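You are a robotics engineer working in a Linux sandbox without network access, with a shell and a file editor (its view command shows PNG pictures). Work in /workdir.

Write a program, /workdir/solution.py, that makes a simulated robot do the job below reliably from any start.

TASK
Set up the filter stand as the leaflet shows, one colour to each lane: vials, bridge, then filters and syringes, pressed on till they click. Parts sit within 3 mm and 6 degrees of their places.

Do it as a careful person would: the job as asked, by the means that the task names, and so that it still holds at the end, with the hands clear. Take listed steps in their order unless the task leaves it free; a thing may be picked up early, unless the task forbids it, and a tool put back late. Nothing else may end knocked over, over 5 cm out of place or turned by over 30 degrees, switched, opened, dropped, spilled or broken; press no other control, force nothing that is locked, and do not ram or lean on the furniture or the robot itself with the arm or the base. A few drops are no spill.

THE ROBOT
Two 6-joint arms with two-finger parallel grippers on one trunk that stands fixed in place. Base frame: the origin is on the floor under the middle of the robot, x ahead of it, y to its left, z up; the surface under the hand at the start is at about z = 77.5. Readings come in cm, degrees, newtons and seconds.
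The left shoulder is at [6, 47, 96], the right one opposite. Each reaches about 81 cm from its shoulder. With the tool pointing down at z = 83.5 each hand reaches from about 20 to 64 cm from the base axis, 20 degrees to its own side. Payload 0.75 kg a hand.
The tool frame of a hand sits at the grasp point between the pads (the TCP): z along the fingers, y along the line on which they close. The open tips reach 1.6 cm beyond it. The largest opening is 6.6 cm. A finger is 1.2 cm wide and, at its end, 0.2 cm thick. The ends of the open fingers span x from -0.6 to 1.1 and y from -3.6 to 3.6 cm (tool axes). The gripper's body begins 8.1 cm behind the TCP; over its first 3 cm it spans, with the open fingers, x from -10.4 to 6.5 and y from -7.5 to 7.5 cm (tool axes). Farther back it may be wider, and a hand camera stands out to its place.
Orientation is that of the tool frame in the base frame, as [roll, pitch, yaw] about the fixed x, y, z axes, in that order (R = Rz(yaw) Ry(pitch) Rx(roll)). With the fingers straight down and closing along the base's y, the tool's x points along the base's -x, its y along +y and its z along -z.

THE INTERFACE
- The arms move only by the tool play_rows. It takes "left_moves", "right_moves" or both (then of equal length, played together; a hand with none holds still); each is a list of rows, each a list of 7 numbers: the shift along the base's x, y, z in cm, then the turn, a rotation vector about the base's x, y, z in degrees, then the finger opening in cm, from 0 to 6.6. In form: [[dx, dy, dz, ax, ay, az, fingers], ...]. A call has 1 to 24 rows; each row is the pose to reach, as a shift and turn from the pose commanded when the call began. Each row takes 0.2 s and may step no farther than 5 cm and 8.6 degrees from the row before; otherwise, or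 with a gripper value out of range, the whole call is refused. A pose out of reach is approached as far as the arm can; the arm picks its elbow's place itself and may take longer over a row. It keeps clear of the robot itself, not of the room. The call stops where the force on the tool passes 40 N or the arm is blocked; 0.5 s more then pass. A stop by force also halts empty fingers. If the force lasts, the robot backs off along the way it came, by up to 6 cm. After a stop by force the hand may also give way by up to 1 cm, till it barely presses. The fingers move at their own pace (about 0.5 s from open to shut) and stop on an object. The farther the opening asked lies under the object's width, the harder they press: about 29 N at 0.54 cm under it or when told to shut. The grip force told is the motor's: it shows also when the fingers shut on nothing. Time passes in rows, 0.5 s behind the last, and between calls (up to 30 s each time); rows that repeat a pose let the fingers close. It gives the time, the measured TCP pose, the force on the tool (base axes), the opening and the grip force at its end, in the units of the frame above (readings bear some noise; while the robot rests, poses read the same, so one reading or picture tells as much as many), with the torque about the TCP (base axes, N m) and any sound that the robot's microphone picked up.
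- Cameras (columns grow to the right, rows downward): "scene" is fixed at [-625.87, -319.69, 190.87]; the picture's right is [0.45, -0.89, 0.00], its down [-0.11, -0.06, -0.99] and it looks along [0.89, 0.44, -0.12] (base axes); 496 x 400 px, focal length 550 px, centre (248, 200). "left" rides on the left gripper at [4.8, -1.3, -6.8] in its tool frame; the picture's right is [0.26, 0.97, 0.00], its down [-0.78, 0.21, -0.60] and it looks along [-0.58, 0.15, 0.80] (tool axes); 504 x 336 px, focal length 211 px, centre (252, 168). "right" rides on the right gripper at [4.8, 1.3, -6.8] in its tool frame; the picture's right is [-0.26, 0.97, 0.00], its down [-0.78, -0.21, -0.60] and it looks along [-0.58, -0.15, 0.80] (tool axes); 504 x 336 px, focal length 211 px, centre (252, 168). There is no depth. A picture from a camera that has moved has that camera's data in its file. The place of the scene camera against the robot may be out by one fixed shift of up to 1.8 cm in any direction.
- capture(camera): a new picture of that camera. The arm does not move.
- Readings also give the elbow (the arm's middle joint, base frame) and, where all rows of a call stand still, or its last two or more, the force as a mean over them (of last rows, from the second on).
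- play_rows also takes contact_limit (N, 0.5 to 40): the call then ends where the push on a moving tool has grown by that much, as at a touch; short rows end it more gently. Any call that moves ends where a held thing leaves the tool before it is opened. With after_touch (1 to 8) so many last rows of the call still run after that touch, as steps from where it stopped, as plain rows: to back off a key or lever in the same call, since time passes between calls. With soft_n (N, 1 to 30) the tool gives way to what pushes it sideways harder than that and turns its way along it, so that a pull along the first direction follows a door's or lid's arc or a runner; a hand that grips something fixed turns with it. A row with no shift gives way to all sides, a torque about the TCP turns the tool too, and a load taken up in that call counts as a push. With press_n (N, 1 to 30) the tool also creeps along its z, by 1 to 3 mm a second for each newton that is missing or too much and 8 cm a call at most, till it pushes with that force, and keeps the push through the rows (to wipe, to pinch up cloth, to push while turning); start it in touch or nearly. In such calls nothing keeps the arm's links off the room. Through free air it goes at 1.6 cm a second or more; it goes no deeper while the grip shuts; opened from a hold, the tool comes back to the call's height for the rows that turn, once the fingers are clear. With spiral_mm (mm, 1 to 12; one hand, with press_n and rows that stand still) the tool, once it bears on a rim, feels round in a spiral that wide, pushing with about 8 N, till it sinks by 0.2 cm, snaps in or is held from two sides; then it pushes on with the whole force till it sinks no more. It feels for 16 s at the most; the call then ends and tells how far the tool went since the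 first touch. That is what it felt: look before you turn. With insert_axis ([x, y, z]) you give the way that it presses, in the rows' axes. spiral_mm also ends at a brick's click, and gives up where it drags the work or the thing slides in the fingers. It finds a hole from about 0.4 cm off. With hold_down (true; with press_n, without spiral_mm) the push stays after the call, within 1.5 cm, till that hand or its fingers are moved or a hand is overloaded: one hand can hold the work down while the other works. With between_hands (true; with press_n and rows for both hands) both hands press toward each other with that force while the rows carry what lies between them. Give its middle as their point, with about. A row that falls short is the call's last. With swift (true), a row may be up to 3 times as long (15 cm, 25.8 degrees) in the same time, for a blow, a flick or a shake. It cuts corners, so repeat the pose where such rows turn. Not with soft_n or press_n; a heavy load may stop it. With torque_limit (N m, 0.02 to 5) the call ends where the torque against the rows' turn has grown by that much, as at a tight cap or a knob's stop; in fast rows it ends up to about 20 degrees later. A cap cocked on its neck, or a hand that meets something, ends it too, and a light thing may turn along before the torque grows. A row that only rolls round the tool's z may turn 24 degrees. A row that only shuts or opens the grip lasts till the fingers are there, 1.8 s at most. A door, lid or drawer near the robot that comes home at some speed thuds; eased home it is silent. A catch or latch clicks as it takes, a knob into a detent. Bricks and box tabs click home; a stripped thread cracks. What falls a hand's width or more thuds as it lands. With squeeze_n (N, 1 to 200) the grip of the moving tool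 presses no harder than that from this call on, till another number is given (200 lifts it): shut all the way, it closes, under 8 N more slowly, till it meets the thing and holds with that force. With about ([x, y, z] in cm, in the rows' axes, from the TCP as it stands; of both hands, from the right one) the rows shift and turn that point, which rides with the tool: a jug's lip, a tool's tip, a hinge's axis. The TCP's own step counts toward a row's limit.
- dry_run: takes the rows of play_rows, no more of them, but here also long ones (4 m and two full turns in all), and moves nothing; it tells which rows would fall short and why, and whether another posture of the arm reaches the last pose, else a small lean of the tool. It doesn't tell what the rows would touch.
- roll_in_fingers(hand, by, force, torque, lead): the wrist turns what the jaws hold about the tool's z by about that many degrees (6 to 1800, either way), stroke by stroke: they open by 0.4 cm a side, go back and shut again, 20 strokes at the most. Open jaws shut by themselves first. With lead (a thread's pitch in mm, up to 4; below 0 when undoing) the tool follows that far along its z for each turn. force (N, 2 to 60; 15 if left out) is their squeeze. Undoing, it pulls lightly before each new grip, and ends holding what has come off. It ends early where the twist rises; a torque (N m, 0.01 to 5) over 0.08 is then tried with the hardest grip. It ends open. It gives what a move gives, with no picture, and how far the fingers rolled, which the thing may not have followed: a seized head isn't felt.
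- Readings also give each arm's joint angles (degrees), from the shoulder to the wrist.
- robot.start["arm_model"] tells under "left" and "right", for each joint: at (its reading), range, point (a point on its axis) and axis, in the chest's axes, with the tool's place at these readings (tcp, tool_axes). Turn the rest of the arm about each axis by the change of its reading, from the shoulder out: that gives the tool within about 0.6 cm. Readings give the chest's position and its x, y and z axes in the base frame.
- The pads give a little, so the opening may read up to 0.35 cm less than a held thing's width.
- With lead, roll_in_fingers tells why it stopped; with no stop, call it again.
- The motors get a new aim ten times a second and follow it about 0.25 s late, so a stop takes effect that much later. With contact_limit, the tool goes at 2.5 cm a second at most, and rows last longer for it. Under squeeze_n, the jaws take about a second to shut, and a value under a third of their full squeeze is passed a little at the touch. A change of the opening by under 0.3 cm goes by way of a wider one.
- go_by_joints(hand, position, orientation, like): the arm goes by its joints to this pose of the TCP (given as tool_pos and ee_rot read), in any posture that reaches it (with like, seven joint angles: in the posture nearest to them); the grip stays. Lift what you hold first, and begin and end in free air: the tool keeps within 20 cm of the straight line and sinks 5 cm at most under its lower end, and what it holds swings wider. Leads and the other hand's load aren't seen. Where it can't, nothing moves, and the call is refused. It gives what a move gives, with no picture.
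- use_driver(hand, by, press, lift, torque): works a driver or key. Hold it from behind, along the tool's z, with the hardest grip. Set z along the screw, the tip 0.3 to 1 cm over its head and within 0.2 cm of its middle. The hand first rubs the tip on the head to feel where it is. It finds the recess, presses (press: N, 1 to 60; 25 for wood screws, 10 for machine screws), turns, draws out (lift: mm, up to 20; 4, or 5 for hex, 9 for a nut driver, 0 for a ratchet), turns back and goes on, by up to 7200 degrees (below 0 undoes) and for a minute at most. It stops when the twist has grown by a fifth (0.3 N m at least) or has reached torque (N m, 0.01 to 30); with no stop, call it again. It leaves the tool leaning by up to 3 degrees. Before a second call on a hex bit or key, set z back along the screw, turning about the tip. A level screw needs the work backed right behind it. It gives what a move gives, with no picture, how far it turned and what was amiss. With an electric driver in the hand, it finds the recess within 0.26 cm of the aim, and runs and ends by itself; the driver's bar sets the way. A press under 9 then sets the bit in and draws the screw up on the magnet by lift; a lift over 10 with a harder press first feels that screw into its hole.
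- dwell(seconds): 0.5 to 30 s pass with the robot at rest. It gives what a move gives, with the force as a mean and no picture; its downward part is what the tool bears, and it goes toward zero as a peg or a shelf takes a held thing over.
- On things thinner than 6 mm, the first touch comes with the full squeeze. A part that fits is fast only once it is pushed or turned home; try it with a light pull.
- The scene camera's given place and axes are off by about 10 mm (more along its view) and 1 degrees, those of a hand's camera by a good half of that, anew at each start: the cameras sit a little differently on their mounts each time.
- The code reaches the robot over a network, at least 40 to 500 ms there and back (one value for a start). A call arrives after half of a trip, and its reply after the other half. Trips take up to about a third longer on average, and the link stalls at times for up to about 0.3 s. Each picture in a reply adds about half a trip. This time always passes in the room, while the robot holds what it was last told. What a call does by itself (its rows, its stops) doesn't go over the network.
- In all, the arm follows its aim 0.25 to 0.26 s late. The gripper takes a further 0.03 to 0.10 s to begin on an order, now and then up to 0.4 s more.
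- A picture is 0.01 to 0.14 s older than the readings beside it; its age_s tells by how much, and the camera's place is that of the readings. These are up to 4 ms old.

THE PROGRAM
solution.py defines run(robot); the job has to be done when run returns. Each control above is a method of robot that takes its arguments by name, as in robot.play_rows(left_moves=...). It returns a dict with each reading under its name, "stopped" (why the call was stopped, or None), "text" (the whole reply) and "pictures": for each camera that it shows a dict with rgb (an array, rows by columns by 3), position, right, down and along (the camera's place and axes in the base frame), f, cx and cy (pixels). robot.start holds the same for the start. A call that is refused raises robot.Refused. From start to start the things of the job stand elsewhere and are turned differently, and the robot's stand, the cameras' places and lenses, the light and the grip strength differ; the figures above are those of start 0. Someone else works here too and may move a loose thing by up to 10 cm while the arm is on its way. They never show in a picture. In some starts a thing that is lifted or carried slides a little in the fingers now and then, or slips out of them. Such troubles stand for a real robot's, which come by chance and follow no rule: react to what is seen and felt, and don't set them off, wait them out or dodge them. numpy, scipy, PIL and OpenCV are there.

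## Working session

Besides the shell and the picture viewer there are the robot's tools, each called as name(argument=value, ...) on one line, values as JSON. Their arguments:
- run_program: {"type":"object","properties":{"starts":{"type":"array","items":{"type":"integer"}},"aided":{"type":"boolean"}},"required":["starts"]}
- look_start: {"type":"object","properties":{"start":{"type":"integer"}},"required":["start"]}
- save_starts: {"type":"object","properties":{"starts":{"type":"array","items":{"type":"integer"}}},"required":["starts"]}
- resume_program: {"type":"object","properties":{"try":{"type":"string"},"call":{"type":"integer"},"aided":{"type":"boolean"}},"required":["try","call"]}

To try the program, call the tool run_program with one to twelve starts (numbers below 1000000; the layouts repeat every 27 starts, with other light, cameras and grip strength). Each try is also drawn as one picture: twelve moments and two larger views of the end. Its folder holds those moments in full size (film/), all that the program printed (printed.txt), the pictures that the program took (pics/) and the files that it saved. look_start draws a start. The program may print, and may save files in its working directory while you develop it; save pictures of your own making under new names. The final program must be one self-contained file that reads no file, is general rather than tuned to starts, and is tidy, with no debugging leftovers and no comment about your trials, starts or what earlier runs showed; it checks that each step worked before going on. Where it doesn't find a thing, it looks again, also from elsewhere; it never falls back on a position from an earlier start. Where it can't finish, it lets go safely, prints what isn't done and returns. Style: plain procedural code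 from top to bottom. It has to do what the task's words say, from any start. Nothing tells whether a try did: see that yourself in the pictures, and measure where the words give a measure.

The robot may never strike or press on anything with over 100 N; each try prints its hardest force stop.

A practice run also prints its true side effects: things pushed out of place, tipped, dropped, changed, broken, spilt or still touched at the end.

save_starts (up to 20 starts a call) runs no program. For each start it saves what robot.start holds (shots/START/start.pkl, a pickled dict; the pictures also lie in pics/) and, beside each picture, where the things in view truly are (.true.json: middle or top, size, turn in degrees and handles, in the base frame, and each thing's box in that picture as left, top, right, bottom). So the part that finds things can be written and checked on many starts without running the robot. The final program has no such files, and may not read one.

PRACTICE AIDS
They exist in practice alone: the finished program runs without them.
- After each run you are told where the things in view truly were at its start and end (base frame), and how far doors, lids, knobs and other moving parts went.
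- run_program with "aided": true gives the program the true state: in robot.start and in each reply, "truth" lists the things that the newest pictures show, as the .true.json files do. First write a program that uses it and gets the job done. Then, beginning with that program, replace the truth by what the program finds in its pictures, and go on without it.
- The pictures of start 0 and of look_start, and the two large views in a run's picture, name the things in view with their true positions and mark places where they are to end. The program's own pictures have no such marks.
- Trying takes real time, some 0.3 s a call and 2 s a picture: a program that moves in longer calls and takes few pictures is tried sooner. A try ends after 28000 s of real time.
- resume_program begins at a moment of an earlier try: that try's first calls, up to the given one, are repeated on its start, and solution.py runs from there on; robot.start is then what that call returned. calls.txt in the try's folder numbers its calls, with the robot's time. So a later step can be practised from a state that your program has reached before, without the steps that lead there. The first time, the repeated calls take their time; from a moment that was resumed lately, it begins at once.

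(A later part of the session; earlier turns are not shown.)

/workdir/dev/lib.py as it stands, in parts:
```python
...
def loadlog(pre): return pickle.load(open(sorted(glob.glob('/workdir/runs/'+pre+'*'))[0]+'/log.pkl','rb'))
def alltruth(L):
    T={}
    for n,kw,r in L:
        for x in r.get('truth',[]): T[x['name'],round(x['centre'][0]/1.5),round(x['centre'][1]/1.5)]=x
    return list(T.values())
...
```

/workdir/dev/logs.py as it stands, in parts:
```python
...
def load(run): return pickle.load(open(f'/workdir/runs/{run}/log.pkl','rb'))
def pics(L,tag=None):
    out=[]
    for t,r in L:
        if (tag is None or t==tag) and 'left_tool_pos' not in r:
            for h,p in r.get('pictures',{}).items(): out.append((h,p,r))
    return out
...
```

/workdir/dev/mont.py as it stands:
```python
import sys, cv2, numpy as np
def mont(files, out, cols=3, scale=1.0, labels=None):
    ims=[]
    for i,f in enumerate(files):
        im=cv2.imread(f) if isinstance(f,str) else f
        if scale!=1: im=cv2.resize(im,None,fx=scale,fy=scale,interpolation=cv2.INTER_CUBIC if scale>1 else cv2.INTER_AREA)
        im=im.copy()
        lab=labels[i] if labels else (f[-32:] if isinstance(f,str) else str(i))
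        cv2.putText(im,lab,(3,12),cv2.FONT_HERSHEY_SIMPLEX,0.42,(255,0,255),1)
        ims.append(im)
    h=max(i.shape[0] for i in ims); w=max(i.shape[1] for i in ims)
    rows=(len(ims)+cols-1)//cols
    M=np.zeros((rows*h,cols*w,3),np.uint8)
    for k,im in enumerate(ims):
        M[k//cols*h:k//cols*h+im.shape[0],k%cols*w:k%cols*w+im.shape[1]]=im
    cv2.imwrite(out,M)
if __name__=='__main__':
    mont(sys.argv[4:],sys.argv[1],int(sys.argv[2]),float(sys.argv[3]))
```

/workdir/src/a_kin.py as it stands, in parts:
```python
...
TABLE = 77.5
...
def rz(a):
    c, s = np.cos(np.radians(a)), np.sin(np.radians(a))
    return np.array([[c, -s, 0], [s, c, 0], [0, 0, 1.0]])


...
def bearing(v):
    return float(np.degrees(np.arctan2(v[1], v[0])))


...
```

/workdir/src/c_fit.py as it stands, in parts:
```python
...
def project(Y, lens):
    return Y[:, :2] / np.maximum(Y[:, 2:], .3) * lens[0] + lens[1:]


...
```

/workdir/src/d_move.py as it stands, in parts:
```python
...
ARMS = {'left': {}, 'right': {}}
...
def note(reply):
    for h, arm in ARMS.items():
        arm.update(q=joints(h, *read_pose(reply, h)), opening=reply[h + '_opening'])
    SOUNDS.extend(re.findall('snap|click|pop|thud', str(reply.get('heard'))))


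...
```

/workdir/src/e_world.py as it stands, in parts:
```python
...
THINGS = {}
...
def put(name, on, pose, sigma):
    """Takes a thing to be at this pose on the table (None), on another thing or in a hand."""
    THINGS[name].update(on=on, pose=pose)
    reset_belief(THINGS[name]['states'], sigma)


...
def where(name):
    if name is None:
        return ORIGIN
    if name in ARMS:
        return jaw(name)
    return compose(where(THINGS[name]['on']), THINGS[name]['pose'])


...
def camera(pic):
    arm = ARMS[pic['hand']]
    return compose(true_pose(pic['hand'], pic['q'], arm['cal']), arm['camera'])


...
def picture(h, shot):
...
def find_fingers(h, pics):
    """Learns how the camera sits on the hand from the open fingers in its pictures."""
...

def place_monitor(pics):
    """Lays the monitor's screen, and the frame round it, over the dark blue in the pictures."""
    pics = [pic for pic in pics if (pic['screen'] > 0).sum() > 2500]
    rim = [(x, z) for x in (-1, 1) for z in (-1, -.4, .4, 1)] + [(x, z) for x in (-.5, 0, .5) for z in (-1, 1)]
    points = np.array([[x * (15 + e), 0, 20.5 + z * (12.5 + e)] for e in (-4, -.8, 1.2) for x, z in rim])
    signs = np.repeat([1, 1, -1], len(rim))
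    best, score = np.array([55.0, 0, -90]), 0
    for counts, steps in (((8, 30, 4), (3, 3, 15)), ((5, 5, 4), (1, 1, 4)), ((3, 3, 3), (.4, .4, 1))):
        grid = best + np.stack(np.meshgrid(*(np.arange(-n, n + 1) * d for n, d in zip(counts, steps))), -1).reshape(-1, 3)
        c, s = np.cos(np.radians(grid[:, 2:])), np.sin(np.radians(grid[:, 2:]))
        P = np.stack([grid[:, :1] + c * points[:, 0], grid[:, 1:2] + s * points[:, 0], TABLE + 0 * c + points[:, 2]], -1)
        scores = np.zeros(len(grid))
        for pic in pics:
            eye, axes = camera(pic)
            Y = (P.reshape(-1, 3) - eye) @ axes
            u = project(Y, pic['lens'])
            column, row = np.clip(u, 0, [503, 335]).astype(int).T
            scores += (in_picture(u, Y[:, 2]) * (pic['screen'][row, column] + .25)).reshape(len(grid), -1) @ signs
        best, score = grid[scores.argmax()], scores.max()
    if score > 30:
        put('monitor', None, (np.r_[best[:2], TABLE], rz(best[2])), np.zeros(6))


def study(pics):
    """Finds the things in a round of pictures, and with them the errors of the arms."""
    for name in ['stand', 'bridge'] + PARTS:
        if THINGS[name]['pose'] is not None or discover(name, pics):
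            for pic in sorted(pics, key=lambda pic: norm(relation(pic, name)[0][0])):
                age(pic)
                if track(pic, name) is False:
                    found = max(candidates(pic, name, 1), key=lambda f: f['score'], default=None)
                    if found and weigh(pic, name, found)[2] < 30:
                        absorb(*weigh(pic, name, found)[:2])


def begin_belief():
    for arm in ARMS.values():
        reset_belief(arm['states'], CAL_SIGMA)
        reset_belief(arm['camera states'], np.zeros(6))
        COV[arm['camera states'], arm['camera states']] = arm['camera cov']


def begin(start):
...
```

```bash
cd /workdir && cat src/f_plan.py
```

```text
# ---------------------------------------------------------------- keeping clear of things

OTHER = {'left': 'right', 'right': 'left'}
BODY = [box(4, 7.5, -11.1, -8.1), box(1.85, 3.5, -11, -6.2, 5.35), box(3.7, 4, -14, -9, -6.7), box(5, 5, -24, -11)]
BODY_POINTS = cloud(BODY)[::4]
LIMB = 5.5
HOME = (21, 31, 108, -40, 4)


def view_pose(h, view):
    x, y, z, az, tilt = view
    return np.array([x, y * SIDE[h], z], float), tool_rot(az * SIDE[h], tilt)


def placed(points, pose):
    return points @ pose[1].T + pose[0]


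def placed_planes(planes, pose):
    normals = planes[:, :3] @ pose[1].T
    return np.c_[normals, planes[:, 3] - normals @ pose[0]]


def backed(pose, back, up, aside=0.0):
    """A jaw pose drawn back along the fingers, raised and shifted along the closing line."""
    return pose[0] + pose[1] @ [0, aside, -back] + up * UP, pose[1]


def surroundings(h, skip=None, other=None):
    """What a hand has to keep clear of. The other hand is where it is, or at the pose and opening given."""
    things = [(where(name), THINGS[name]['kind']) for name in known() if root(name) != h and name != skip]
    pose, opening = other or (jaw(OTHER[h]), ARMS[OTHER[h]]['opening'])
    links = chain(OTHER[h], joints(OTHER[h], *pose))[2]
    limbs = np.concatenate([np.linspace(a, b, 12) for a, b in (links[1:3], links[2:4])])
    points = np.concatenate([placed(CLOUDS[kind], at) for at, kind in things]
                            + [placed(solid[3], pose) for solid in BODY + fingers(opening, 9.6)] + [limbs])
    boxes = [placed_planes(solid[0], at) for at, kind in things for solid in SOLIDS[kind] if len(solid[0]) == 6]
    far = max(placed(CLOUDS[THINGS[name]['kind']], where(name))[:, 0].max() for name in known() if name != 'monitor')
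    return dict(points=points, radii=np.r_[np.zeros(len(points) - len(limbs)), np.full(len(limbs), LIMB)],
                boxes=np.array(boxes).reshape(-1, 6, 4), far=max(far, 58))


def outfit(opening, load=None):
    """The fingers, and the thing that they carry, as solids and points in the jaw frame."""
    solids = fingers(opening, 9.6)
    planes, points = [solid[0] for solid in solids], [finger_corners(opening, s, back) for s in (-1, 1) for back in (0, 3, 6)]
    if load is not None:
        pose, kind = THINGS[load]['pose'], THINGS[load]['kind']
        planes += [placed_planes(solid[0], pose) for solid in SOLIDS[kind]]
        points += [placed(CLOUDS[kind][::3], pose)]
    return planes, np.concatenate(points)


def gaps(h, pose, worn, scene):
    """Room left beside the hand and under it (cm). Body and forearm count double, as they are less well known."""
    local = (scene['points'] - pose[0]) @ pose[1]
    near = abs(local + [0, 0, 3]).max(1) < 24
    local, radii = local[near], scene['radii'][near]
    beside = [((local @ planes[:, :3].T + planes[:, 3]).max(1) - radii).min(initial=9) for planes in [s[0] for s in BODY] + worn[0]]
    elbow, wrist = chain(h, joints(h, *pose))[2][2:4]
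    offsets, along = scene['points'] - elbow, wrist - elbow
    offsets = offsets - np.clip(offsets @ along / FORE ** 2, 0, 1)[:, None] * along
    limb = (np.sqrt((offsets ** 2).sum(1)) - scene['radii']).min() - LIMB
    P = placed(np.r_[BODY_POINTS, worn[1]], pose)
    under = np.minimum(P[:, 2] - TABLE, (scene['boxes'][..., :3] @ P.T + scene['boxes'][..., 3:]).max(1).min(0, initial=9))
    body = under[:len(BODY_POINTS)].min(), (scene['far'] + 3 + .3 * (P[:, 2] - TABLE) - P[:, 0]).min()
    return min((min(limb, *beside[:len(BODY)], *body) - .3) / 2, *beside[len(BODY):]), under[len(BODY_POINTS):].min()


def strain(h, pose):
    """How awkward the arm's posture is at a jaw pose; infinite where the pose is out of reach."""
    q = joints(h, *pose) - ARMS[h]['cal'][:6] * [1, 1, 0, 1, 1, 1]
    if q[2] < 24 or q[4] < 16 or (q < LIMITS[:, 0] + 6).any() or (q > LIMITS[:, 1] - 6).any():
        return np.inf
    excess = np.maximum(0, [(48 - q[2]) / 10, (32 - q[4]) / 10, (q[4] - 105) / 10, (abs(q[5]) - 140) / 15, (abs(q[3]) - 100) / 25])
    return float(excess @ excess + (q[3] / 70) ** 2)


# ---------------------------------------------------------------- choosing holds and ways

# z: height of the grip on the thing; depth: how far behind that the TCP stays; width: what the shut fingers read;
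# wide and loose: openings to take it and to let go; up: rise while drawing back; lift: till it is free; dip: mouth to seat
GRIPS = {
    'vial': dict(z=4.3, depth=.3, width=2.4, wide=4.8, loose=3.7, up=2, lift=3, dip=1.25, tilts=(35, 20, 50, 5, 62)),
    'bridge': dict(z=2.4, depth=.1, width=3.17, wide=5.2, loose=4.6, up=2, lift=4, dip=3.0, tilts=(20, 5, 28, -12, 38, -28, 46)),
    'filter': dict(z=2.0, depth=.6, width=3.16, wide=4.3, loose=4.1, up=2, lift=3, dip=.75, tilts=(25, 36, 12, 46, 51)),
    'syringe': dict(z=5.7, depth=.3, width=1.54, wide=3.6, loose=3.2, up=0, lift=5.5, dip=.67, tilts=(50, 60, 70)),
}
WORST = 40.0


def hold_pose(kind, tilt, x=0.0, az=0.0, z=None):
    """The jaws in the frame of the thing that they hold."""
    R = tool_rot(az, tilt)
    return np.array([x, 0, GRIPS[kind]['z'] if z is None else z]) - R @ [.25, 0, GRIPS[kind]['depth']], R


def holds(kind):
    """All ways to hold a thing, the best first, each with its cost."""
    tilts = list(enumerate(GRIPS[kind]['tilts']))
    if kind != 'bridge':
        return [(.5 * k, hold_pose(kind, tilt)) for k, tilt in tilts]
    options = [(.3 * k + (x / 4) ** 2, hold_pose(kind, tilt, x, az)) for k, tilt in tilts for x in (0, -5, 5, -9.6, 9.6) for az in (0, 180)]
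    return sorted(((cost, hold) for cost, hold in options
                   if all((((CLOUDS[kind] - hold[0]) @ hold[1]) @ s[0][:, :3].T + s[0][:, 3]).max(1).min() > .6 for s in BODY)),
                  key=lambda option: option[0])


def turned(hold, angle):
    return compose((np.zeros(3), rz(angle)), hold)


def turns(kind):
    return [0] if kind == 'bridge' else range(-180, 180, 10)


def station_cost(h, kind, pose, worn, scene, limit):
    """The cost of coming to a jaw pose, gripping or letting go there, and leaving it."""
    grip = GRIPS[kind]
    poses = [backed(pose, 0, .5), backed(pose, 4, grip['up']), backed(pose, 0, grip['lift']), backed(pose, 2, grip['up'] / 2)]
    cost = max(strain(h, at) for at in poses[:3])
    least = np.full(2, 9.0)
    for at in poses:
        total = cost + (np.maximum(0, [1.5, .45] - least) ** 2).sum() * 6
        if total >= limit or least.min() < .15:
            return np.inf
        least = np.minimum(least, gaps(h, at, worn, scene))
    return cost + (np.maximum(0, [1.5, .45] - least) ** 2).sum() * 6 if least.min() >= .15 else np.inf


def best_turn(h, kind, pose, hold, opening, scene, limit=WORST):
    """The cheapest way round to apply a hold to a thing at this pose: its cost and the turned hold."""
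    best, worn = (np.inf, None), outfit(opening)
    options = [(strain(h, compose(pose, turned(hold, angle))), angle) for angle in turns(kind)]
    for least, angle in sorted(options):
        if least < min(limit, best[0]):
            cost = station_cost(h, kind, compose(pose, turned(hold, angle)), worn, scene, min(limit, best[0]))
            if cost < min(limit, best[0]):
                best = cost, turned(hold, angle)
    return best


def scenes(name):
    """The surroundings of either hand while the other one is parked."""
    return {h: surroundings(h, name, (view_pose(OTHER[h], HOME), 6.6)) for h in ARMS}


def plan_carry(name, start, goal, around, limit=WORST):
    """The best hand and hold to carry a thing from one pose to another: cost, hand, hold."""
    kind = THINGS[name]['kind']
    best = limit, None, None
    for cost, hold in holds(kind):
        for h in ARMS:
            if cost < best[0]:
                there = best_turn(h, kind, goal, hold, GRIPS[kind]['loose'], around[h], best[0] - cost)[0]
                here, first = best_turn(h, kind, start, hold, GRIPS[kind]['wide'], around[h], best[0] - cost - there)
                if cost + there + here < best[0]:
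                    best = cost + there + here, h, first
    return best


def room_along(h, stops, worn, scene, ends):
    """By how much a way through these joint readings keeps the room wanted, and the least room on it."""
    path = [q for a, b in zip(stops, stops[1:]) for q in between(h, a, b, 2.5, 8)]
    poses = [true_pose(h, q, ARMS[h]['cal']) for q in stops[:1] + path]
    run = np.cumsum([max(norm(gap[:3]), norm(gap[3:]) / 6) for gap in map(pose_gap, poses, poses[1:])])
    room = np.array([min(gaps(h, pose, worn, scene)) for pose in poses[1:]])
    wanted = np.minimum(2, np.minimum(.7 * ends[0] + .12 * run, .7 * ends[1] + .12 * (run[-1] - run)))
    return (room - wanted).min(), room.min() - min(.2, *ends)


def find_way(h, goal):
    """Joint readings at which to stop on a clear way to the goal: lifted by the shoulder, or by way of home."""
    arm = ARMS[h]
    worn, scene = outfit(max(arm['opening'], arm['grip']), carried(h)), surroundings(h)
    start, home = arm['q'], aim(h, *view_pose(h, HOME), arm['cal'])
    ends = [min(gaps(h, true_pose(h, q, arm['cal']), worn, scene)) for q in (start, goal)]

    def lifted(q, rise):
        reach = norm((chain(h, q)[0] - shoulder(h))[:2])
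        return [q - [0, min(35, np.degrees(rise / reach)), 0, 0, 0, 0]] if rise else []
    best = -np.inf, None
    rises = sorted(((a, b) for a in (0, 5, 11, 19) for b in (0, 5, 11, 19)), key=sum)
    for middle in ([], [home]):
        for a, b in rises:
            stops = [start] + lifted(start, a) + middle + lifted(goal, b) + [goal]
            margin, room = room_along(h, stops, worn, scene, ends)
            if margin >= 0:
                return stops
            if room >= 0 and margin > best[0]:
                best = margin, stops
    return best[1] if ends[1] > 0 else None


def carried(h):
    return next((name for name in known() if THINGS[name]['on'] == h), None)


def travel(h, pose):
    arm = ARMS[h]
    if not arm['exact']:
        synchronise(h)
    stops = find_way(h, aim(h, *pose, arm['cal'])) if np.isfinite(strain(h, pose)) else None
    return stops is not None and follow(h, eased(h, stops))


def eased(h, stops):
    path = []
    for a, b in zip(stops, stops[1:]):
        n = 1 + int(np.ceil(1.3 * len(between(h, a, b, 4.5, 8))))
        t = np.arange(1, n + 1) / n
        path += [a + (b - a) * v for v in t - .11 * np.sin(2 * np.pi * t)]
    return path
```

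```bash
cd /workdir && cat src/g_job.py; for f in lib t1 t9 wrap s1 show layouts; do echo "#### $f"; cat dev/$f.py; done
```

```text
# ---------------------------------------------------------------- looking

ROUND = [(23, 44, 104, 0, 12), (27, 28, 108, 8, 20), (24, 16, 104, 0, 0), (33, 3, 106, -48, 10), (37, 12, 105, -12, 14),
         (35, 15, 103, 30, 14), HOME]
WOBBLE = {'hand': [.02, .02, .02, .3, .3, .3], 'slid': [.5, .1, .5, 3, 10, 3], 'bridge': [.04, .04, .02, .8, .05, .15]}


def capture(h):
    pic = picture(h, ROBOT['it'].capture(camera=h)['pictures'][h])
    ARMS[h].update(q=pic['q'], picture=pic)
    return pic


def loosen(name, sigma):
    """Allows for a thing having shifted. For one in a hand, sigma is along and about the jaw's axes."""
    thing = THINGS[name]
    A = carry(thing['pose']) if thing['on'] in ARMS else np.eye(6)
    noise = A @ np.diag(np.square(sigma)) @ A.T
    if thing['colour'] is not None:
        noise[5] = noise[:, 5] = 0
    COV[thing['states'], thing['states']] += noise


def look(h, wanted=None):
    """Takes a picture and updates all that shows in it. Gives the names of the things that were seen."""
    pic = capture(h)
    age(pic)
    for hand in ARMS:
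        if carried(hand):
            loosen(carried(hand), WOBBLE['hand'])
    names = [name for name in known() if name != 'monitor' and norm(where(name)[0] - camera(pic)[0]) < 55]
    seen = {name: track(pic, name) for name in names}
    for name in names:
        thing = THINGS[name]
        if not seen[name] and thing['on'] in ARMS and (seen[name] is False or name == wanted):
            loosen(name, WOBBLE['slid'])
            seen[name] = track(pic, name)
        elif not seen[name] and thing['on'] is None and thing['kind'] in REST and (seen[name] is False or name == wanted):
            seen[name] = refind(pic, name, 13)
    return {name for name in names if seen[name]}


def park(h):
    if norm(jaw(h)[0] - view_pose(h, HOME)[0]) > 4:
        return travel(h, view_pose(h, HOME))
    return True


def survey():
    """Both hands look over the table from above; the pictures give the things' places and the arms' errors."""
    pics = []
    for h, arm in ARMS.items():
        follow(h, eased(h, [arm['q'], aim(h, *view_pose(h, HOME), arm['cal'])]))
        synchronise(h)
    for h, arm in ARMS.items():
        for view in ROUND:
            q = aim(h, *view_pose(h, view), arm['cal'])
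            follow(h, eased(h, [arm['q'], q]))
            pics.append(capture(h))
        find_fingers(h, pics[-len(ROUND):])
    begin_belief()
    study(pics)
    for kind in ('filter', 'syringe'):
        place_block(kind)
    place_monitor(pics)
    for pic in pics:
        age(pic)
        for name in known(['filter block', 'syringe block']):
            track(pic, name)
    return pics


# ---------------------------------------------------------------- taking and fitting one part

SEATED = {'vial': [.06, .06, .05, 1.5, 1.5, .01], 'bridge': [.08, .08, .05, 2, .2, .4],
          'filter': [.03, .03, .05, 1, 1, .01], 'syringe': [.05, .05, .05, 1.5, 1.5, .01]}
FEEL = [(0, 0), (0, 0), (.15, 0), (-.15, 0), (0, .15), (0, -.15)]


def seat(name):
    """The thing that a part sits on when it is in its place, and its pose on that."""
    kind, colour = THINGS[name]['kind'], THINGS[name]['colour']
    if kind == 'bridge':
        return 'stand', (7.1 * UP, EYE)
    if kind == 'syringe':
        return COLOURS[colour] + ' filter', (2.13 * UP, EYE)
    return ('stand', (np.array([LANES[colour], 0, .65]), EYE)) if kind == 'vial' else ('bridge', (np.array([LANES[colour], 0, 2.85]), EYE))


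def goal_of(name):
    parent, pose = seat(name)
    return compose(where(parent), pose)


def holding(h, name):
    return abs(ARMS[h]['opening'] - GRIPS[THINGS[name]['kind']]['width']) < .55


def draw_back(h, kind):
    start = jaw(h)
    near, far = backed(start, 1, GRIPS[kind]['up'] / 4), backed(start, 4, GRIPS[kind]['up'])
    return follow(h, straight(h, start, near, .5) + straight(h, near, far, 1.5))


def take(h, name, hold):
    """Grips a thing with this hold, after two looks at it. Gives False if it wasn't there or isn't held."""
    kind = THINGS[name]['kind']
    grip, planned = GRIPS[kind], compose(where(name), hold)
    ARMS[h]['grip'] = grip['wide']
    for back, up in ((7, 7), (4, grip['up'])):
        if travel(h, backed(compose(where(name), hold), back, up)):
            seen = name in look(h, name)
            grasp = compose(where(name), hold)
            if norm(pose_gap(planned, grasp) / [2, 2, 2, 10, 10, 10]) > 1:
                return False
        else:
            seen = False
    if not seen:
        return False
    near, above = backed(grasp, 1, .3 + grip['up'] / 6), backed(grasp, 0, .25)
    if follow(h, straight(h, jaw(h), near, 1) + straight(h, near, above, .4)):
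        centre(h, np.zeros(3), grasp[0], .1)
        for _ in range(2):
            if jaw(h)[0][2] - grasp[0][2] > .1:
                sink(h, min(.6, jaw(h)[0][2] - grasp[0][2]))
        pose = compose(invert(jaw(h)), where(name))
        set_grip(h, 0)
        if holding(h, name):
            pose[0][1] -= (pose[0] + pose[1] @ (hold[0] + hold[1] @ [.25, 0, grip['depth']]))[1]
            put(name, h, pose, np.full(6, .01))
            loosen(name, [.15, .03, .15, 1, 3, 1])
            return True
        set_grip(h, grip['wide'])
    draw_back(h, kind)
    return False


def viewpoint(h, name, parent, hover):
    """A pose near the hover pose from which the camera sees what the part is to sit on."""
    arm, kind = ARMS[h], THINGS[name]['kind']
    now, worn, scene = arm['q'], outfit(arm['opening'], name), surroundings(h)
    level = np.cross(hover[1][:, 1], UP)
    best = -np.inf, hover
    for back, aside, up in ((b, a, u) for b in (0, 3, 5.5, 8) for a in (0, -3, 3) for u in ((4, 8) if kind == 'vial' else (1.5, 4))):
        pose = hover[0] - back * level + aside * hover[1][:, 1] + up * UP, hover[1]
        if strain(h, pose) < WORST and min(gaps(h, pose, worn, scene)) > .8:
            arm['q'] = aim(h, *pose, arm['cal'])
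            pic = dict(arm['picture'], q=arm['q'], fingers=fingers(arm['opening'], 7.5))
            count = len(viewer(pic, parent)(relation(pic, parent)[0])[0])
            best = max(best, (min(count, 60) - 2 * norm(pose[0] - hover[0]) - strain(h, pose), pose), key=lambda v: v[0])
    arm['q'] = now
    return best[1]


def press_on(h, name, spot):
    """Lowers a filter or syringe into its mouth in small steps till it snaps in."""
    dip, tip = GRIPS[THINGS[name]['kind']]['dip'], THINGS[name]['pose'][0]
    lag = 0
    for _ in range(14):
        z = where(name)[0][2]
        if z > spot[2] + dip + .1 and lag < .4:
            centre(h, tip, spot + dip * UP, .04)
            z = where(name)[0][2]
        step = np.clip(z - spot[2] - dip - .2, .25, .6)
        moved = sink(h, step)
        lag += step - z + where(name)[0][2]
        if 'snap' in SOUNDS or 'click' in SOUNDS:
            return True
        if not moved or lag > 1.0 or where(name)[0][2] < spot[2] - .6:
            break
    return False


def set_down(h, name, spot, pose):
    """Lowers a vial or the bridge straight on to its seat."""
    dip, foot = GRIPS[THINGS[name]['kind']]['dip'], THINGS[name]['pose'][0]
    centre(h, foot, spot + dip * UP, .05)
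    if not glide(h, backed(pose, 0, .15), .3):
        return False
    for _ in range(3):
        if where(name)[0][2] - spot[2] > .15:
            sink(h, .25)
    return where(name)[0][2] - spot[2] < .35


def let_go(h, name, parent, pose):
    kind = THINGS[name]['kind']
    set_grip(h, GRIPS[kind]['loose'])
    put(name, parent, pose, SEATED[kind])
    if kind in ('filter', 'syringe'):
        loosen('bridge', WOBBLE['bridge'])
    draw_back(h, kind)


def fit_part(h, name):
    """Carries the part in the hand to its place and fits it there. Gives False if it is still held, or lost."""
    kind = THINGS[name]['kind']
    grip, (parent, pose) = GRIPS[kind], seat(name)
    for offset in FEEL:
        hold = invert(THINGS[name]['pose'])
        cost, first = best_turn(h, kind, goal_of(name), hold, grip['loose'], surroundings(h))
        if first is None:
            return False
        angle = bearing((first[1] @ hold[1].T)[:, 0])

        def jaws(rise):
            return backed(compose(goal_of(name), turned(invert(THINGS[name]['pose']), angle)), 0, rise)
        hover, planned = grip['dip'] + .8, goal_of(name)
        if not travel(h, viewpoint(h, name, parent, jaws(hover))) or not holding(h, name):
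            if not holding(h, name):
                return False
            continue
        seen = look(h, 'stand')
        if norm(pose_gap(planned, goal_of(name)) / [1.5, 1.5, 1.5, 8, 8, 8]) > 1 or not seen & {parent, 'bridge', 'stand'} - {name}:
            continue
        above = jaws(hover + 1)
        follow(h, straight(h, jaw(h), above, 1.5) + straight(h, above, jaws(hover), .4))
        seen |= look(h, name)
        if not holding(h, name):
            return False
        if name not in seen:
            continue
        if norm(pose_gap(jaw(h), jaws(hover)) / [.5, .5, .5, 1, 1, 1] * [1, 1, 1, 1, 1, 1]) > 1:
            glide(h, jaws(hover), .4)
            look(h, name)
        shift = np.r_[offset, 0] @ rz(bearing(jaw(h)[1][:, 1])).T
        spot = goal_of(name)[0] + shift
        SOUNDS.clear()
        if press_on(h, name, spot) if kind in ('filter', 'syringe') else set_down(h, name, spot, (jaws(0)[0] + shift, jaws(0)[1])):
            let_go(h, name, parent, pose)
            return name in look(h, name)
        glide(h, jaws(hover + .5), .5)
    return False


def deliver(name):
    for _ in range(4):
        cost, h, hold = plan_carry(name, where(name), goal_of(name), scenes(name))
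        if h is None:
            return False
        park(OTHER[h])
        if take(h, name, hold):
            glide(h, backed(jaw(h), 0, GRIPS[THINGS[name]['kind']]['lift']), .8)
            return fit_part(h, name)
    return False


def lane_order(kind):
    """The far lanes first, so that the hand doesn't have to reach over finished ones."""
    names = [name for name in PARTS if THINGS[name]['kind'] == kind]
    h = min(ARMS, key=lambda h: norm(where('stand')[0] - shoulder(h)) + (0 if kind == 'vial' else 15 * SIDE[h]))
    return sorted(names, key=lambda name: -norm(goal_of(name)[0] - shoulder(h)))


def run(robot):
    ROBOT['it'] = robot
    begin(robot.start)
    survey()
    for kind in ('vial', 'bridge', 'filter', 'syringe'):
        for name in ['bridge'] if kind == 'bridge' else lane_order(kind):
            if not deliver(name):
                print('not done:', name)
                return
    for h in ARMS:
        park(h)
#### lib
import sys,glob,pickle,time,os
import numpy as np
sys.path.insert(0,'/workdir/dev')
from mont import mont
for f in sorted(glob.glob('/workdir/src/*.py')): exec(compile(open(f).read(),f,'exec'))
np.set_printoptions(precision=2, suppress=True, linewidth=220)
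TN={'filter stand':'stand','port bridge':'bridge','collecting vial':'vial','disc filter':'filter','sample syringe':'syringe','filter block':'filter block','syringe block':'syringe block'}
def loadlog(pre): return pickle.load(open(sorted(glob.glob('/workdir/runs/'+pre+'*'))[0]+'/log.pkl','rb'))
def alltruth(L):
    T={}
    for n,kw,r in L:
        for x in r.get('truth',[]): T[x['name'],round(x['centre'][0]/1.5),round(x['centre'][1]/1.5)]=x
    return list(T.values())
def overlay(pic,s=2,names=None):
    im=cv2.resize(cv2.cvtColor((255*(pic['img']/255.)**.8).astype(np.uint8),cv2.COLOR_RGB2BGR),None,fx=s,fy=s,interpolation=cv2.INTER_CUBIC)
    items=[(finger_outline(pic.get('op',ARMS[pic['hand']]['opening'])),invert(ARMS[pic['hand']]['camera']))]
    for name in names or known():
        rel=relation(pic,name)[0]; items.append((viewer(pic,name)(rel),rel))
    for E,rel in items:
        for p in project(E[0]@rel[1].T+rel[0],pic['lens']):
            if np.abs(p).max()<2000: cv2.circle(im,(int((p[0]+.5)*s),int((p[1]+.5)*s)),1 if s>1 else 0,(255,0,255),-1)
    return cv2.rotate(im,cv2.ROTATE_180)
#### t1
exec(open('/workdir/dev/lib.py').read())
runs=sys.argv[1:] or [r.split('/')[-1] for r in sorted(glob.glob('/workdir/runs/02[23]_*')) if os.path.exists(r+'/log.pkl')]
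for run in runs:
    t0=time.time(); L=loadlog(run); COV[:]=0; begin(L[0][2]); pics=[]
    for n,kw,r in L[1:]:
        if n=='capture': pics.append(picture(kw['camera'],r['pictures'][kw['camera']]))
        else: note(r)
    for h in ARMS: find_fingers(h,[p for p in pics if p['hand']==h])
    begin_belief(); t1=time.time(); study(pics); t2=time.time()
    for k in('filter','syringe'): place_block(k)
    begin_belief()
    for name in known(): put(name,None,upright(where(name),name) if 'block' not in name else where(name),looseness(name)*[.06,.06,1,1,1,.1])
    for arm in ARMS.values():
        pass
    stat={}
    for pic in pics:
        age(pic)
        for name in known(): stat.setdefault(name,[]).append({None:'.',True:'+',False:'-'}[track(pic,name)])
    T=alltruth(L); print(run,'%.1f %.1f %.1f'%(t1-t0,t2-t1,time.time()-t2),[name for name in NAMES if name not in known()])
    for h,a in ARMS.items(): print('  ',h,a['cal'][:15],pose_gap(a['mount'],a['camera']))
    E=[]
    for name in known():
        p=where(name)[0]; x=min([x for x in T if TN.get(x['name'])==THINGS[name]['kind']],key=lambda x:norm(p[:2]-x['centre'][:2]))
        e=np.r_[p[:2]-x['centre'][:2],p[2]-x['foot_top_z'][0]]; E.append(e)
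        if len(sys.argv)>1: print('    %-15s'%name,''.join(stat[name]),p,e)
    E=np.array(E); print('   mean',E.mean(0),'max dev',abs(E-E.mean(0)).max(0),'ok',sum(s.count('+') for s in stat.values()),'bad',sum(s.count('-') for s in stat.values()))
    if len(sys.argv)>1: mont([overlay(p,1) for p in pics],'/workdir/view/a.png',4,1,[str(k) for k in range(len(pics))])
#### t9
exec(open('/workdir/dev/lib.py').read())
for run in [r.split('/')[-1] for r in sorted(glob.glob('/workdir/runs/02[23]_*')) if os.path.exists(r+'/log.pkl')]:
    L=loadlog(run); COV[:]=0; begin(L[0][2]); pics=[]
    for n,kw,r in L[1:]:
        if n=='capture': pics.append(picture(kw['camera'],r['pictures'][kw['camera']]))
        else: note(r)
    for h in ARMS: find_fingers(h,[p for p in pics if p['hand']==h])
    begin_belief(); t0=time.time(); study(pics); t1=time.time(); place_monitor(pics); t2=time.time()
    T=alltruth(L); m=[x for x in T if x['name']=='monitor']
    E=[norm(where(n)[0][:2]-min([x for x in T if TN.get(x['name'])==THINGS[n]['kind']],key=lambda x:norm(where(n)[0][:2]-x['centre'][:2]))['centre'][:2]) for n in known() if n!='monitor']
    print(run,'%.1f %.1f'%(t1-t0,t2-t1),len(E),'%.2f'%max(E),THINGS['monitor']['pose'] and (where('monitor')[0],round(bearing(where('monitor')[1][:,0]))),m and np.array(m[0]['centre'])+rz(-102)@[0,-4.45,0])
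#### wrap


# ---- dev only
import pickle, time, traceback
np.set_printoptions(precision=2, suppress=True, linewidth=200)
LOG = []
class Spy:
    def __init__(s, r): s.r = r; s.start = r.start; s.Refused = r.Refused; s.truth = r.start.get('truth', []); LOG.append(('start', {}, dict(r.start)))
    def __getattr__(s, name):
        def f(**kw):
            r = getattr(s.r, name)(**kw); LOG.append((name, kw, dict(r))); s.truth = r.get('truth', s.truth)
            if r.get('stopped') or r.get('heard') or 'out of reach' in r['text']: print('   #%d' % (len(LOG) - 1), name, r.get('stopped'), r.get('heard'), 'REACH' * ('out of reach' in r['text']))
            return r
        return f
#### s1
SURVEY = [(23, 44, 104, 0, 12), (27, 28, 108, 8, 20), (24, 16, 104, 0, 0), (33, 3, 106, -48, 10), (37, 12, 105, -12, 14),
          (35, 15, 103, 30, 14), (21, 31, 108, -40, 4)]
def run(robot):
    ROBOT['it'] = robot = Spy(robot)
    try:
        note(robot.start)
        for h, arm in ARMS.items():
            arm.update(command=arm['q'].copy(), lead=np.zeros(6), exact=False, grip=6.6, cal=np.zeros(21))
        view = lambda h, v: aim(h, np.array([v[0], v[1] * SIDE[h], v[2]], float), tool_rot(v[3] * SIDE[h], v[4]), ARMS[h]['cal'])
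        for h in SIDE:
            follow(h, between(h, ARMS[h]['q'], view(h, SURVEY[-1]), 4.2, 7.5)); synchronise(h)
        for h in SIDE:
            for v in SURVEY:
                q = view(h, v); follow(h, between(h, ARMS[h]['q'], q, 4.2, 7.5) + [q]); robot.capture(camera=h)
    finally:
        pickle.dump(LOG, open('log.pkl', 'wb'))
#### show
import sys,glob; sys.path.insert(0,'/workdir/dev')
from logs import *
run=glob.glob('/workdir/runs/'+sys.argv[1]+'*')[0].split('/')[-1]
L=load(run); P=[(h,p,n) for n,(name,kw,r) in enumerate(L) if name=='capture' for h,p in r['pictures'].items()]
cols=int(sys.argv[2]); sc=float(sys.argv[3])
if len(sys.argv)>4:
    a=sys.argv[4]; P=[x for x in P if (int(a.split('-')[0])<=x[2]<=int(a.split('-')[1]) if '-' in a else str(x[2]) in a.split(','))]
crop=[int(v) for v in sys.argv[5].split(',')] if len(sys.argv)>5 else [0,0,504,336]
mont([up(p)[crop[1]:crop[3],crop[0]:crop[2]] for h,p,n in P],'/workdir/view/a.png',cols,sc,[f'{n} {h}' for h,p,n in P])
#### layouts
import json, numpy as np
def things(s):
    out={}
    for c in ('scene','left','right'):
        for x in json.load(open(f'/workdir/shots/{s}/pics/000_{c}.true.json'))['things']:
            out[(x['name'],tuple(x['centre']))]=x
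    return list(out.values())
if __name__=='__main__':
    SL=np.array([6,47]);SR=np.array([6,-47])
    for s in range(27):
        t=things(s)
        st=[x for x in t if x['name']=='filter stand'][0]
        u=np.array([np.cos(np.radians(st['yaw'])),np.sin(np.radians(st['yaw']))])
        lanes=[np.array(st['centre'][:2])+u*k*4.4 for k in(-1.5,-.5,.5,1.5)]
        def d(ps,S): 
            v=[np.linalg.norm(np.array(p[:2])-S) for p in ps]
            return '%2.0f-%2.0f'%(min(v),max(v)) if v else '  -  '
        g=lambda n:[x['centre'] for x in t if x['name']==n]
        print('%2d'%s,'lanes L',d(lanes,SL),'R',d(lanes,SR),'| vial L',d(g('collecting vial'),SL),len(g('collecting vial')),'| bridge L',d(g('port bridge'),SL),'R',d(g('port bridge'),SR),'| filt L',d(g('disc filter'),SL),'R',d(g('disc filter'),SR),'| syr L',d(g('sample syringe'),SL),'R',d(g('sample syringe'),SR), 'dyaw',(([x for x in t if x['name']=='port bridge'][0]['yaw']-st['yaw'])+180)%360-180, [(x['centre'],x['size'],x['yaw']) for x in t if x['name'] in('monitor','vial tray')])
```

```bash
cd /workdir && cat > dev/t10.py <<'E'
exec(open('/workdir/dev/lib.py').read())
out={}
for run in [r.split('/')[-1] for r in sorted(glob.glob('/workdir/runs/02[23]_*')) if os.path.exists(r+'/log.pkl')]:
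    L=loadlog(run); COV[:]=0; begin(L[0][2]); pics=[]
    for n,kw,r in L[1:]:
        if n=='capture': pics.append(picture(kw['camera'],r['pictures'][kw['camera']]))
        else: note(r)
    for h in ARMS: find_fingers(h,[p for p in pics if p['hand']==h])
    begin_belief(); study(pics)
    T=alltruth(L); m=[x for x in T if x['name']=='monitor']
    out[run]=dict(pics=[dict(img=p['img'].astype(np.uint8),lens=p['lens'],cam=camera(p),screen=p['screen'],hand=p['hand']) for p in pics],m=m)
    print(run,m and (m[0]['centre'],m[0]['yaw'],m[0]['size']),[(p['screen']>0).sum()//1000 for p in pics])
pickle.dump(out,open('/workdir/dev/mon.pkl','wb'))
E
python3 dev/t10.py
```

```text
022_start33 ([54.4, -46.6, 95.5], -102.0, [36.0, 19.0, 36.0]) [np.int64(0), np.int64(0), np.int64(0), np.int64(3), np.int64(3), np.int64(5), np.int64(0), np.int64(0), np.int64(26), np.int64(19), np.int64(8), np.int64(9), np.int64(0), np.int64(0), np.int64(7), np.int64(12)]
022_start37 ([49.4, -41.6, 95.5], -102.0, [36.0, 19.0, 36.0]) [np.int64(0), np.int64(0), np.int64(0), np.int64(1), np.int64(2), np.int64(2), np.int64(0), np.int64(0), np.int64(35), np.int64(31), np.int64(11), np.int64(18), np.int64(0), np.int64(0), np.int64(20), np.int64(22)]
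023_start27 ([49.4, -41.6, 95.5], -102.0, [36.0, 19.0, 36.0]) [np.int64(0), np.int64(0), np.int64(0), np.int64(4), np.int64(0), np.int64(0), np.int64(0), np.int64(31), np.int64(23), np.int64(9), np.int64(0), np.int64(14), np.int64(15), np.int64(16)]
023_start29 ([54.4, -66.6, 95.5], -102.0, [36.0, 19.0, 36.0]) [np.int64(0), np.int64(0), np.int64(0), np.int64(0), np.int64(0), np.int64(0), np.int64(0), np.int64(15), np.int64(6), np.int64(4), np.int64(0), np.int64(0), np.int64(3), np.int64(4)]
023_start31 ([59.4, -61.6, 95.5], -102.0, [36.0, 19.0, 36.0]) [np.int64(0), np.int64(0), np.int64(0), np.int64(2), np.int64(0), np.int64(0), np.int64(0), np.int64(18), np.int64(11), np.int64(3), np.int64(0), np.int64(1), np.int64(8), np.int64(2)]
023_start34 ([54.4, -66.6, 95.5], -102.0, [36.0, 19.0, 36.0]) [np.int64(0), np.int64(0), np.int64(0), np.int64(0), np.int64(0), np.int64(0), np.int64(0), np.int64(12), np.int64(2), np.int64(1), np.int64(0), np.int64(0), np.int64(1), np.int64(2)]
023_start35 ([49.4, -76.6, 95.5], -102.0, [36.0, 19.0, 36.0]) [np.int64(0), np.int64(0), np.int64(0), np.int64(0), np.int64(0), np.int64(0), np.int64(0), np.int64(5), np.int64(5), np.int64(0), np.int64(0), np.int64(0), np.int64(0), np.int64(0)]
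023_start38 ([54.4, -66.6, 95.5], -102.0, [36.0, 19.0, 36.0]) [np.int64(0), np.int64(0), np.int64(0), np.int64(0), np.int64(0), np.int64(0), np.int64(0), np.int64(15), np.int64(9), np.int64(5), np.int64(0), np.int64(0), np.int64(3), np.int64(2)]
023_start40 ([59.4, -61.6, 95.5], -102.0, [36.0, 19.0, 36.0]) [np.int64(0), np.int64(0), np.int64(0), np.int64(4), np.int64(0), np.int64(0), np.int64(0), np.int64(17), np.int64(9), np.int64(3), np.int64(0), np.int64(4), np.int64(7), np.int64(6)]
023_start45 ([49.4, -41.6, 95.5], -102.0, [36.0, 19.0, 36.0]) [np.int64(0), np.int64(0), np.int64(0), np.int64(6), np.int64(0), np.int64(0), np.int64(0), np.int64(35), np.int64(28), np.int64(11), np.int64(0), np.int64(16), np.int64(16), np.int64(19)]
023_start49 ([54.4, -61.6, 95.5], -102.0, [36.0, 19.0, 36.0]) [np.int64(0), np.int64(0), np.int64(0), np.int64(0), np.int64(0), np.int64(0), np.int64(0), np.int64(17), np.int64(7), np.int64(4), np.int64(0), np.int64(1), np.int64(3), np.int64(6)]
023_start51 ([54.4, -46.6, 95.5], -102.0, [36.0, 19.0, 36.0]) [np.int64(0), np.int64(0), np.int64(0), np.int64(11), np.int64(0), np.int64(0), np.int64(2), np.int64(30), np.int64(18), np.int64(8), np.int64(0), np.int64(10), np.int64(12), np.int64(12)]
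```

```bash
cd /workdir && cat > dev/t11.py <<'E'
exec(open('/workdir/dev/lib.py').read())
M=pickle.load(open('/workdir/dev/mon.pkl','rb'))
ims=[];lab=[]
for run in sys.argv[1:]:
    d=M[run]; c=np.array(d['m'][0]['centre'])+rz(-102)@[0,-4.45,0]
    for k,p in enumerate(d['pics']):
        if (p['screen']>0).sum()>2500:
            im=cv2.cvtColor((255*(p['img']/255.)**.6).astype(np.uint8),cv2.COLOR_RGB2BGR).copy()
            im[p['screen']>0]=im[p['screen']>0]//2+np.array([0,100,0],np.uint8)
            im[p['screen']==0]=im[p['screen']==0]//2+np.array([0,0,70],np.uint8)
            P=np.array([np.r_[c[:2],TABLE]+rz(-102)@[x,0,z] for x,z in[(x,z) for x in np.linspace(-15,15,20) for z in(8,33)]+[(x,z) for z in np.linspace(8,33,20) for x in(-15,15)]])
            Y=(P-p['cam'][0])@p['cam'][1]
            for u,y in zip(project(Y,p['lens']),Y):
                if y[2]>1 and abs(u).max()<2000: cv2.circle(im,(int(u[0]),int(u[1])),2,(255,0,255),-1)
            ims.append(cv2.rotate(im,cv2.ROTATE_180)); lab.append(run[-2:]+' %d'%k)
mont(ims,'/workdir/view/a.png',4,.8,lab)
E
python3 dev/t11.py 023_start27 023_start34 023_start35 023_start49
```

```text
(no output)
```

View /workdir/view/a.png

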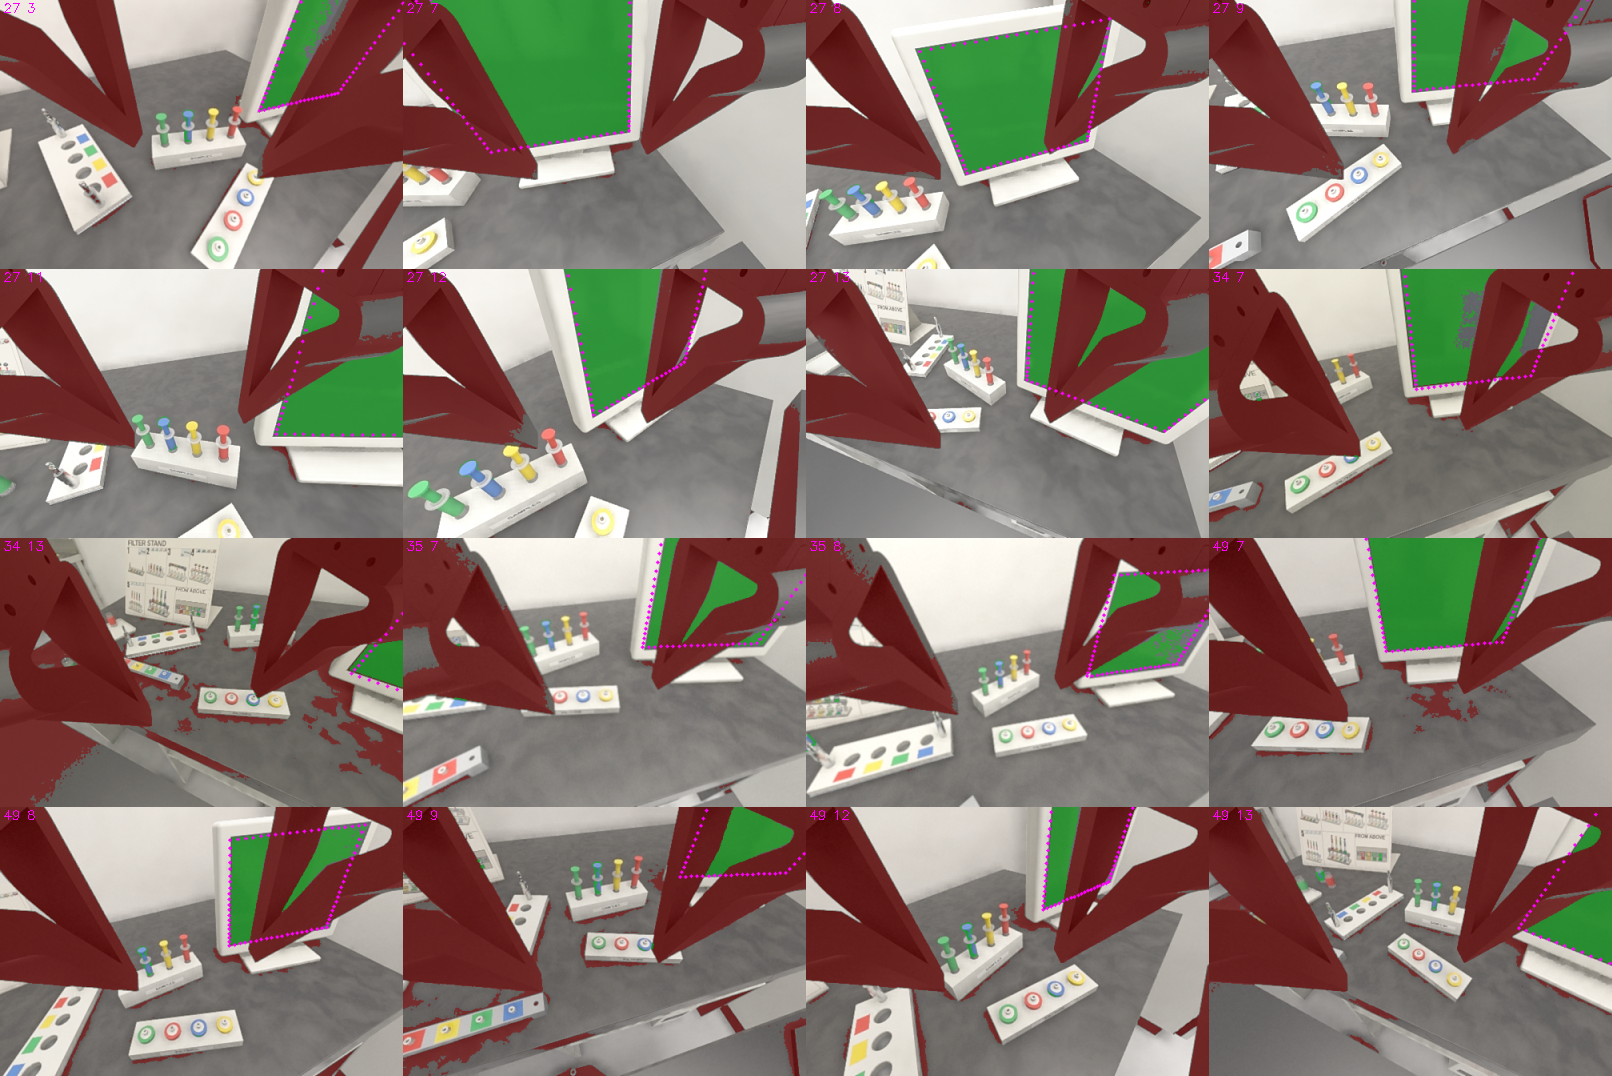

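```bash
cd /workdir && python3 - <<'E'
import re
s=open('src/e_world.py').read()
a=s.index('def place_monitor'); b=s.index('def study')
s=s[:a]+'''def place_monitor(pics):
    """Lays the monitor's screen over the dark blue in the pictures."""
    sights = []
    for pic in pics:
        if (pic['screen'] > 0).sum() > 2000:
            eye, axes = camera(pic)
            cells = np.argwhere(pic['screen'][::12, ::12]) * 12
            rays = np.c_[(cells[:, ::-1] - pic['lens'][1:]) / pic['lens'][0], np.ones(len(cells))] @ axes.T
            sights.append(np.c_[np.tile(eye, (len(rays), 1)), rays, pic['screen'][tuple(cells.T)]])
    if not sights:
        return
    eyes, rays, signs = np.split(np.concatenate(sights), [3, 6], 1)
    best = 0, np.array([55.0, 0, TABLE]), -90
    for reach, step, sweep in (((24, 90), 3, range(-60, 61, 10)), ((6, 6), 1, range(-18, 19, 3)), ((2, 2), .4, range(-5, 6))):
        middle, yaw = best[1:]
        for R in [rz(yaw + angle) for angle in sweep]:
            E, V, slides = (eyes - middle) @ R, rays @ R, np.arange(-reach[1], reach[1] + .1, step)
            for y in np.arange(-reach[0], reach[0] + .1, step):
                t = (y - E[:, 1]) / V[:, 1]
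                level = (t > 0) & (abs(E[:, 2] + t * V[:, 2] - 20.5) < 12.5)
                scores = (abs((E[:, 0] + t * V[:, 0])[level] - slides[:, None]) < 15) @ signs[level, 0]
                if scores.max() > best[0]:
                    best = scores.max(), middle + R @ [slides[scores.argmax()], y, 0], bearing(R[:, 0])
    if best[0] > .4 * (signs > 0).sum():
        put('monitor', None, (best[1], rz(best[2])), np.zeros(6))


'''+s[b:]
open('src/e_world.py','w').write(s)
E
cat > dev/t12.py <<'E'
exec(open('/workdir/dev/lib.py').read())
M=pickle.load(open('/workdir/dev/mon.pkl','rb'))
L=loadlog('023_start27'); begin(L[0][2])
camera=lambda p:p['cam']
for run,d in M.items():
    THINGS['monitor']['pose']=None; t=time.time(); place_monitor(d['pics'])
    c=np.array(d['m'][0]['centre'])+rz(-102)@[0,-4.45,0]
    print(run,'%.1f'%(time.time()-t),THINGS['monitor']['pose'] and ((where('monitor')[0]-c)[:2],round(bearing(where('monitor')[1][:,0]))))
E
python3 dev/t12.py
```

```text
022_start33 0.1 (array([0.03, 0.44]), -99)
022_start37 0.1 (array([-0.15,  0.42]), -102)
023_start27 0.1 (array([-0.2 ,  0.22]), -103)
023_start29 0.1 (array([-0.46,  0.22]), -102)
023_start31 0.1 (array([0.02, 0.84]), -103)
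023_start34 0.0 (array([4.79, 1.1 ]), -77)
023_start35 0.0 (array([ 2.66, -0.92]), -89)
023_start38 0.1 (array([-0.9 ,  0.12]), -103)
023_start40 0.1 (array([-0.84, -0.11]), -103)
023_start45 0.1 (array([-0.74,  0.55]), -103)
023_start49 0.0 (array([-0.12, -0.36]), -102)
023_start51 0.1 (array([0.01, 0.45]), -102)
```

```bash
cd /workdir && sed -i "s/(pic\['screen'\] > 0).sum() > 2000/(pic['screen'] > 0).sum() > 600/; s/\[::12, ::12\]) \* 12/[::8, ::8]) * 8/" src/e_world.py && python3 dev/t12.py
```

```text
022_start33 0.2 (array([-0.4 ,  0.32]), -101)
022_start37 0.2 (array([-0.2 ,  0.43]), -102)
023_start27 0.1 (array([-0.2 ,  0.43]), -102)
023_start29 0.1 (array([-0.46,  0.22]), -103)
023_start31 0.1 (array([0.02, 0.85]), -101)
023_start34 0.1 (array([3.18, 0.17]), -93)
023_start35 0.0 (array([ 3.05, -0.11]), -84)
023_start38 0.1 (array([-0.89,  0.12]), -104)
023_start40 0.1 (array([-0.55,  0.19]), -102)
023_start45 0.2 (array([-0.74,  0.55]), -103)
023_start49 0.1 (array([-0.12, -0.36]), -102)
023_start51 0.2 (array([-0.39,  0.54]), -103)
```

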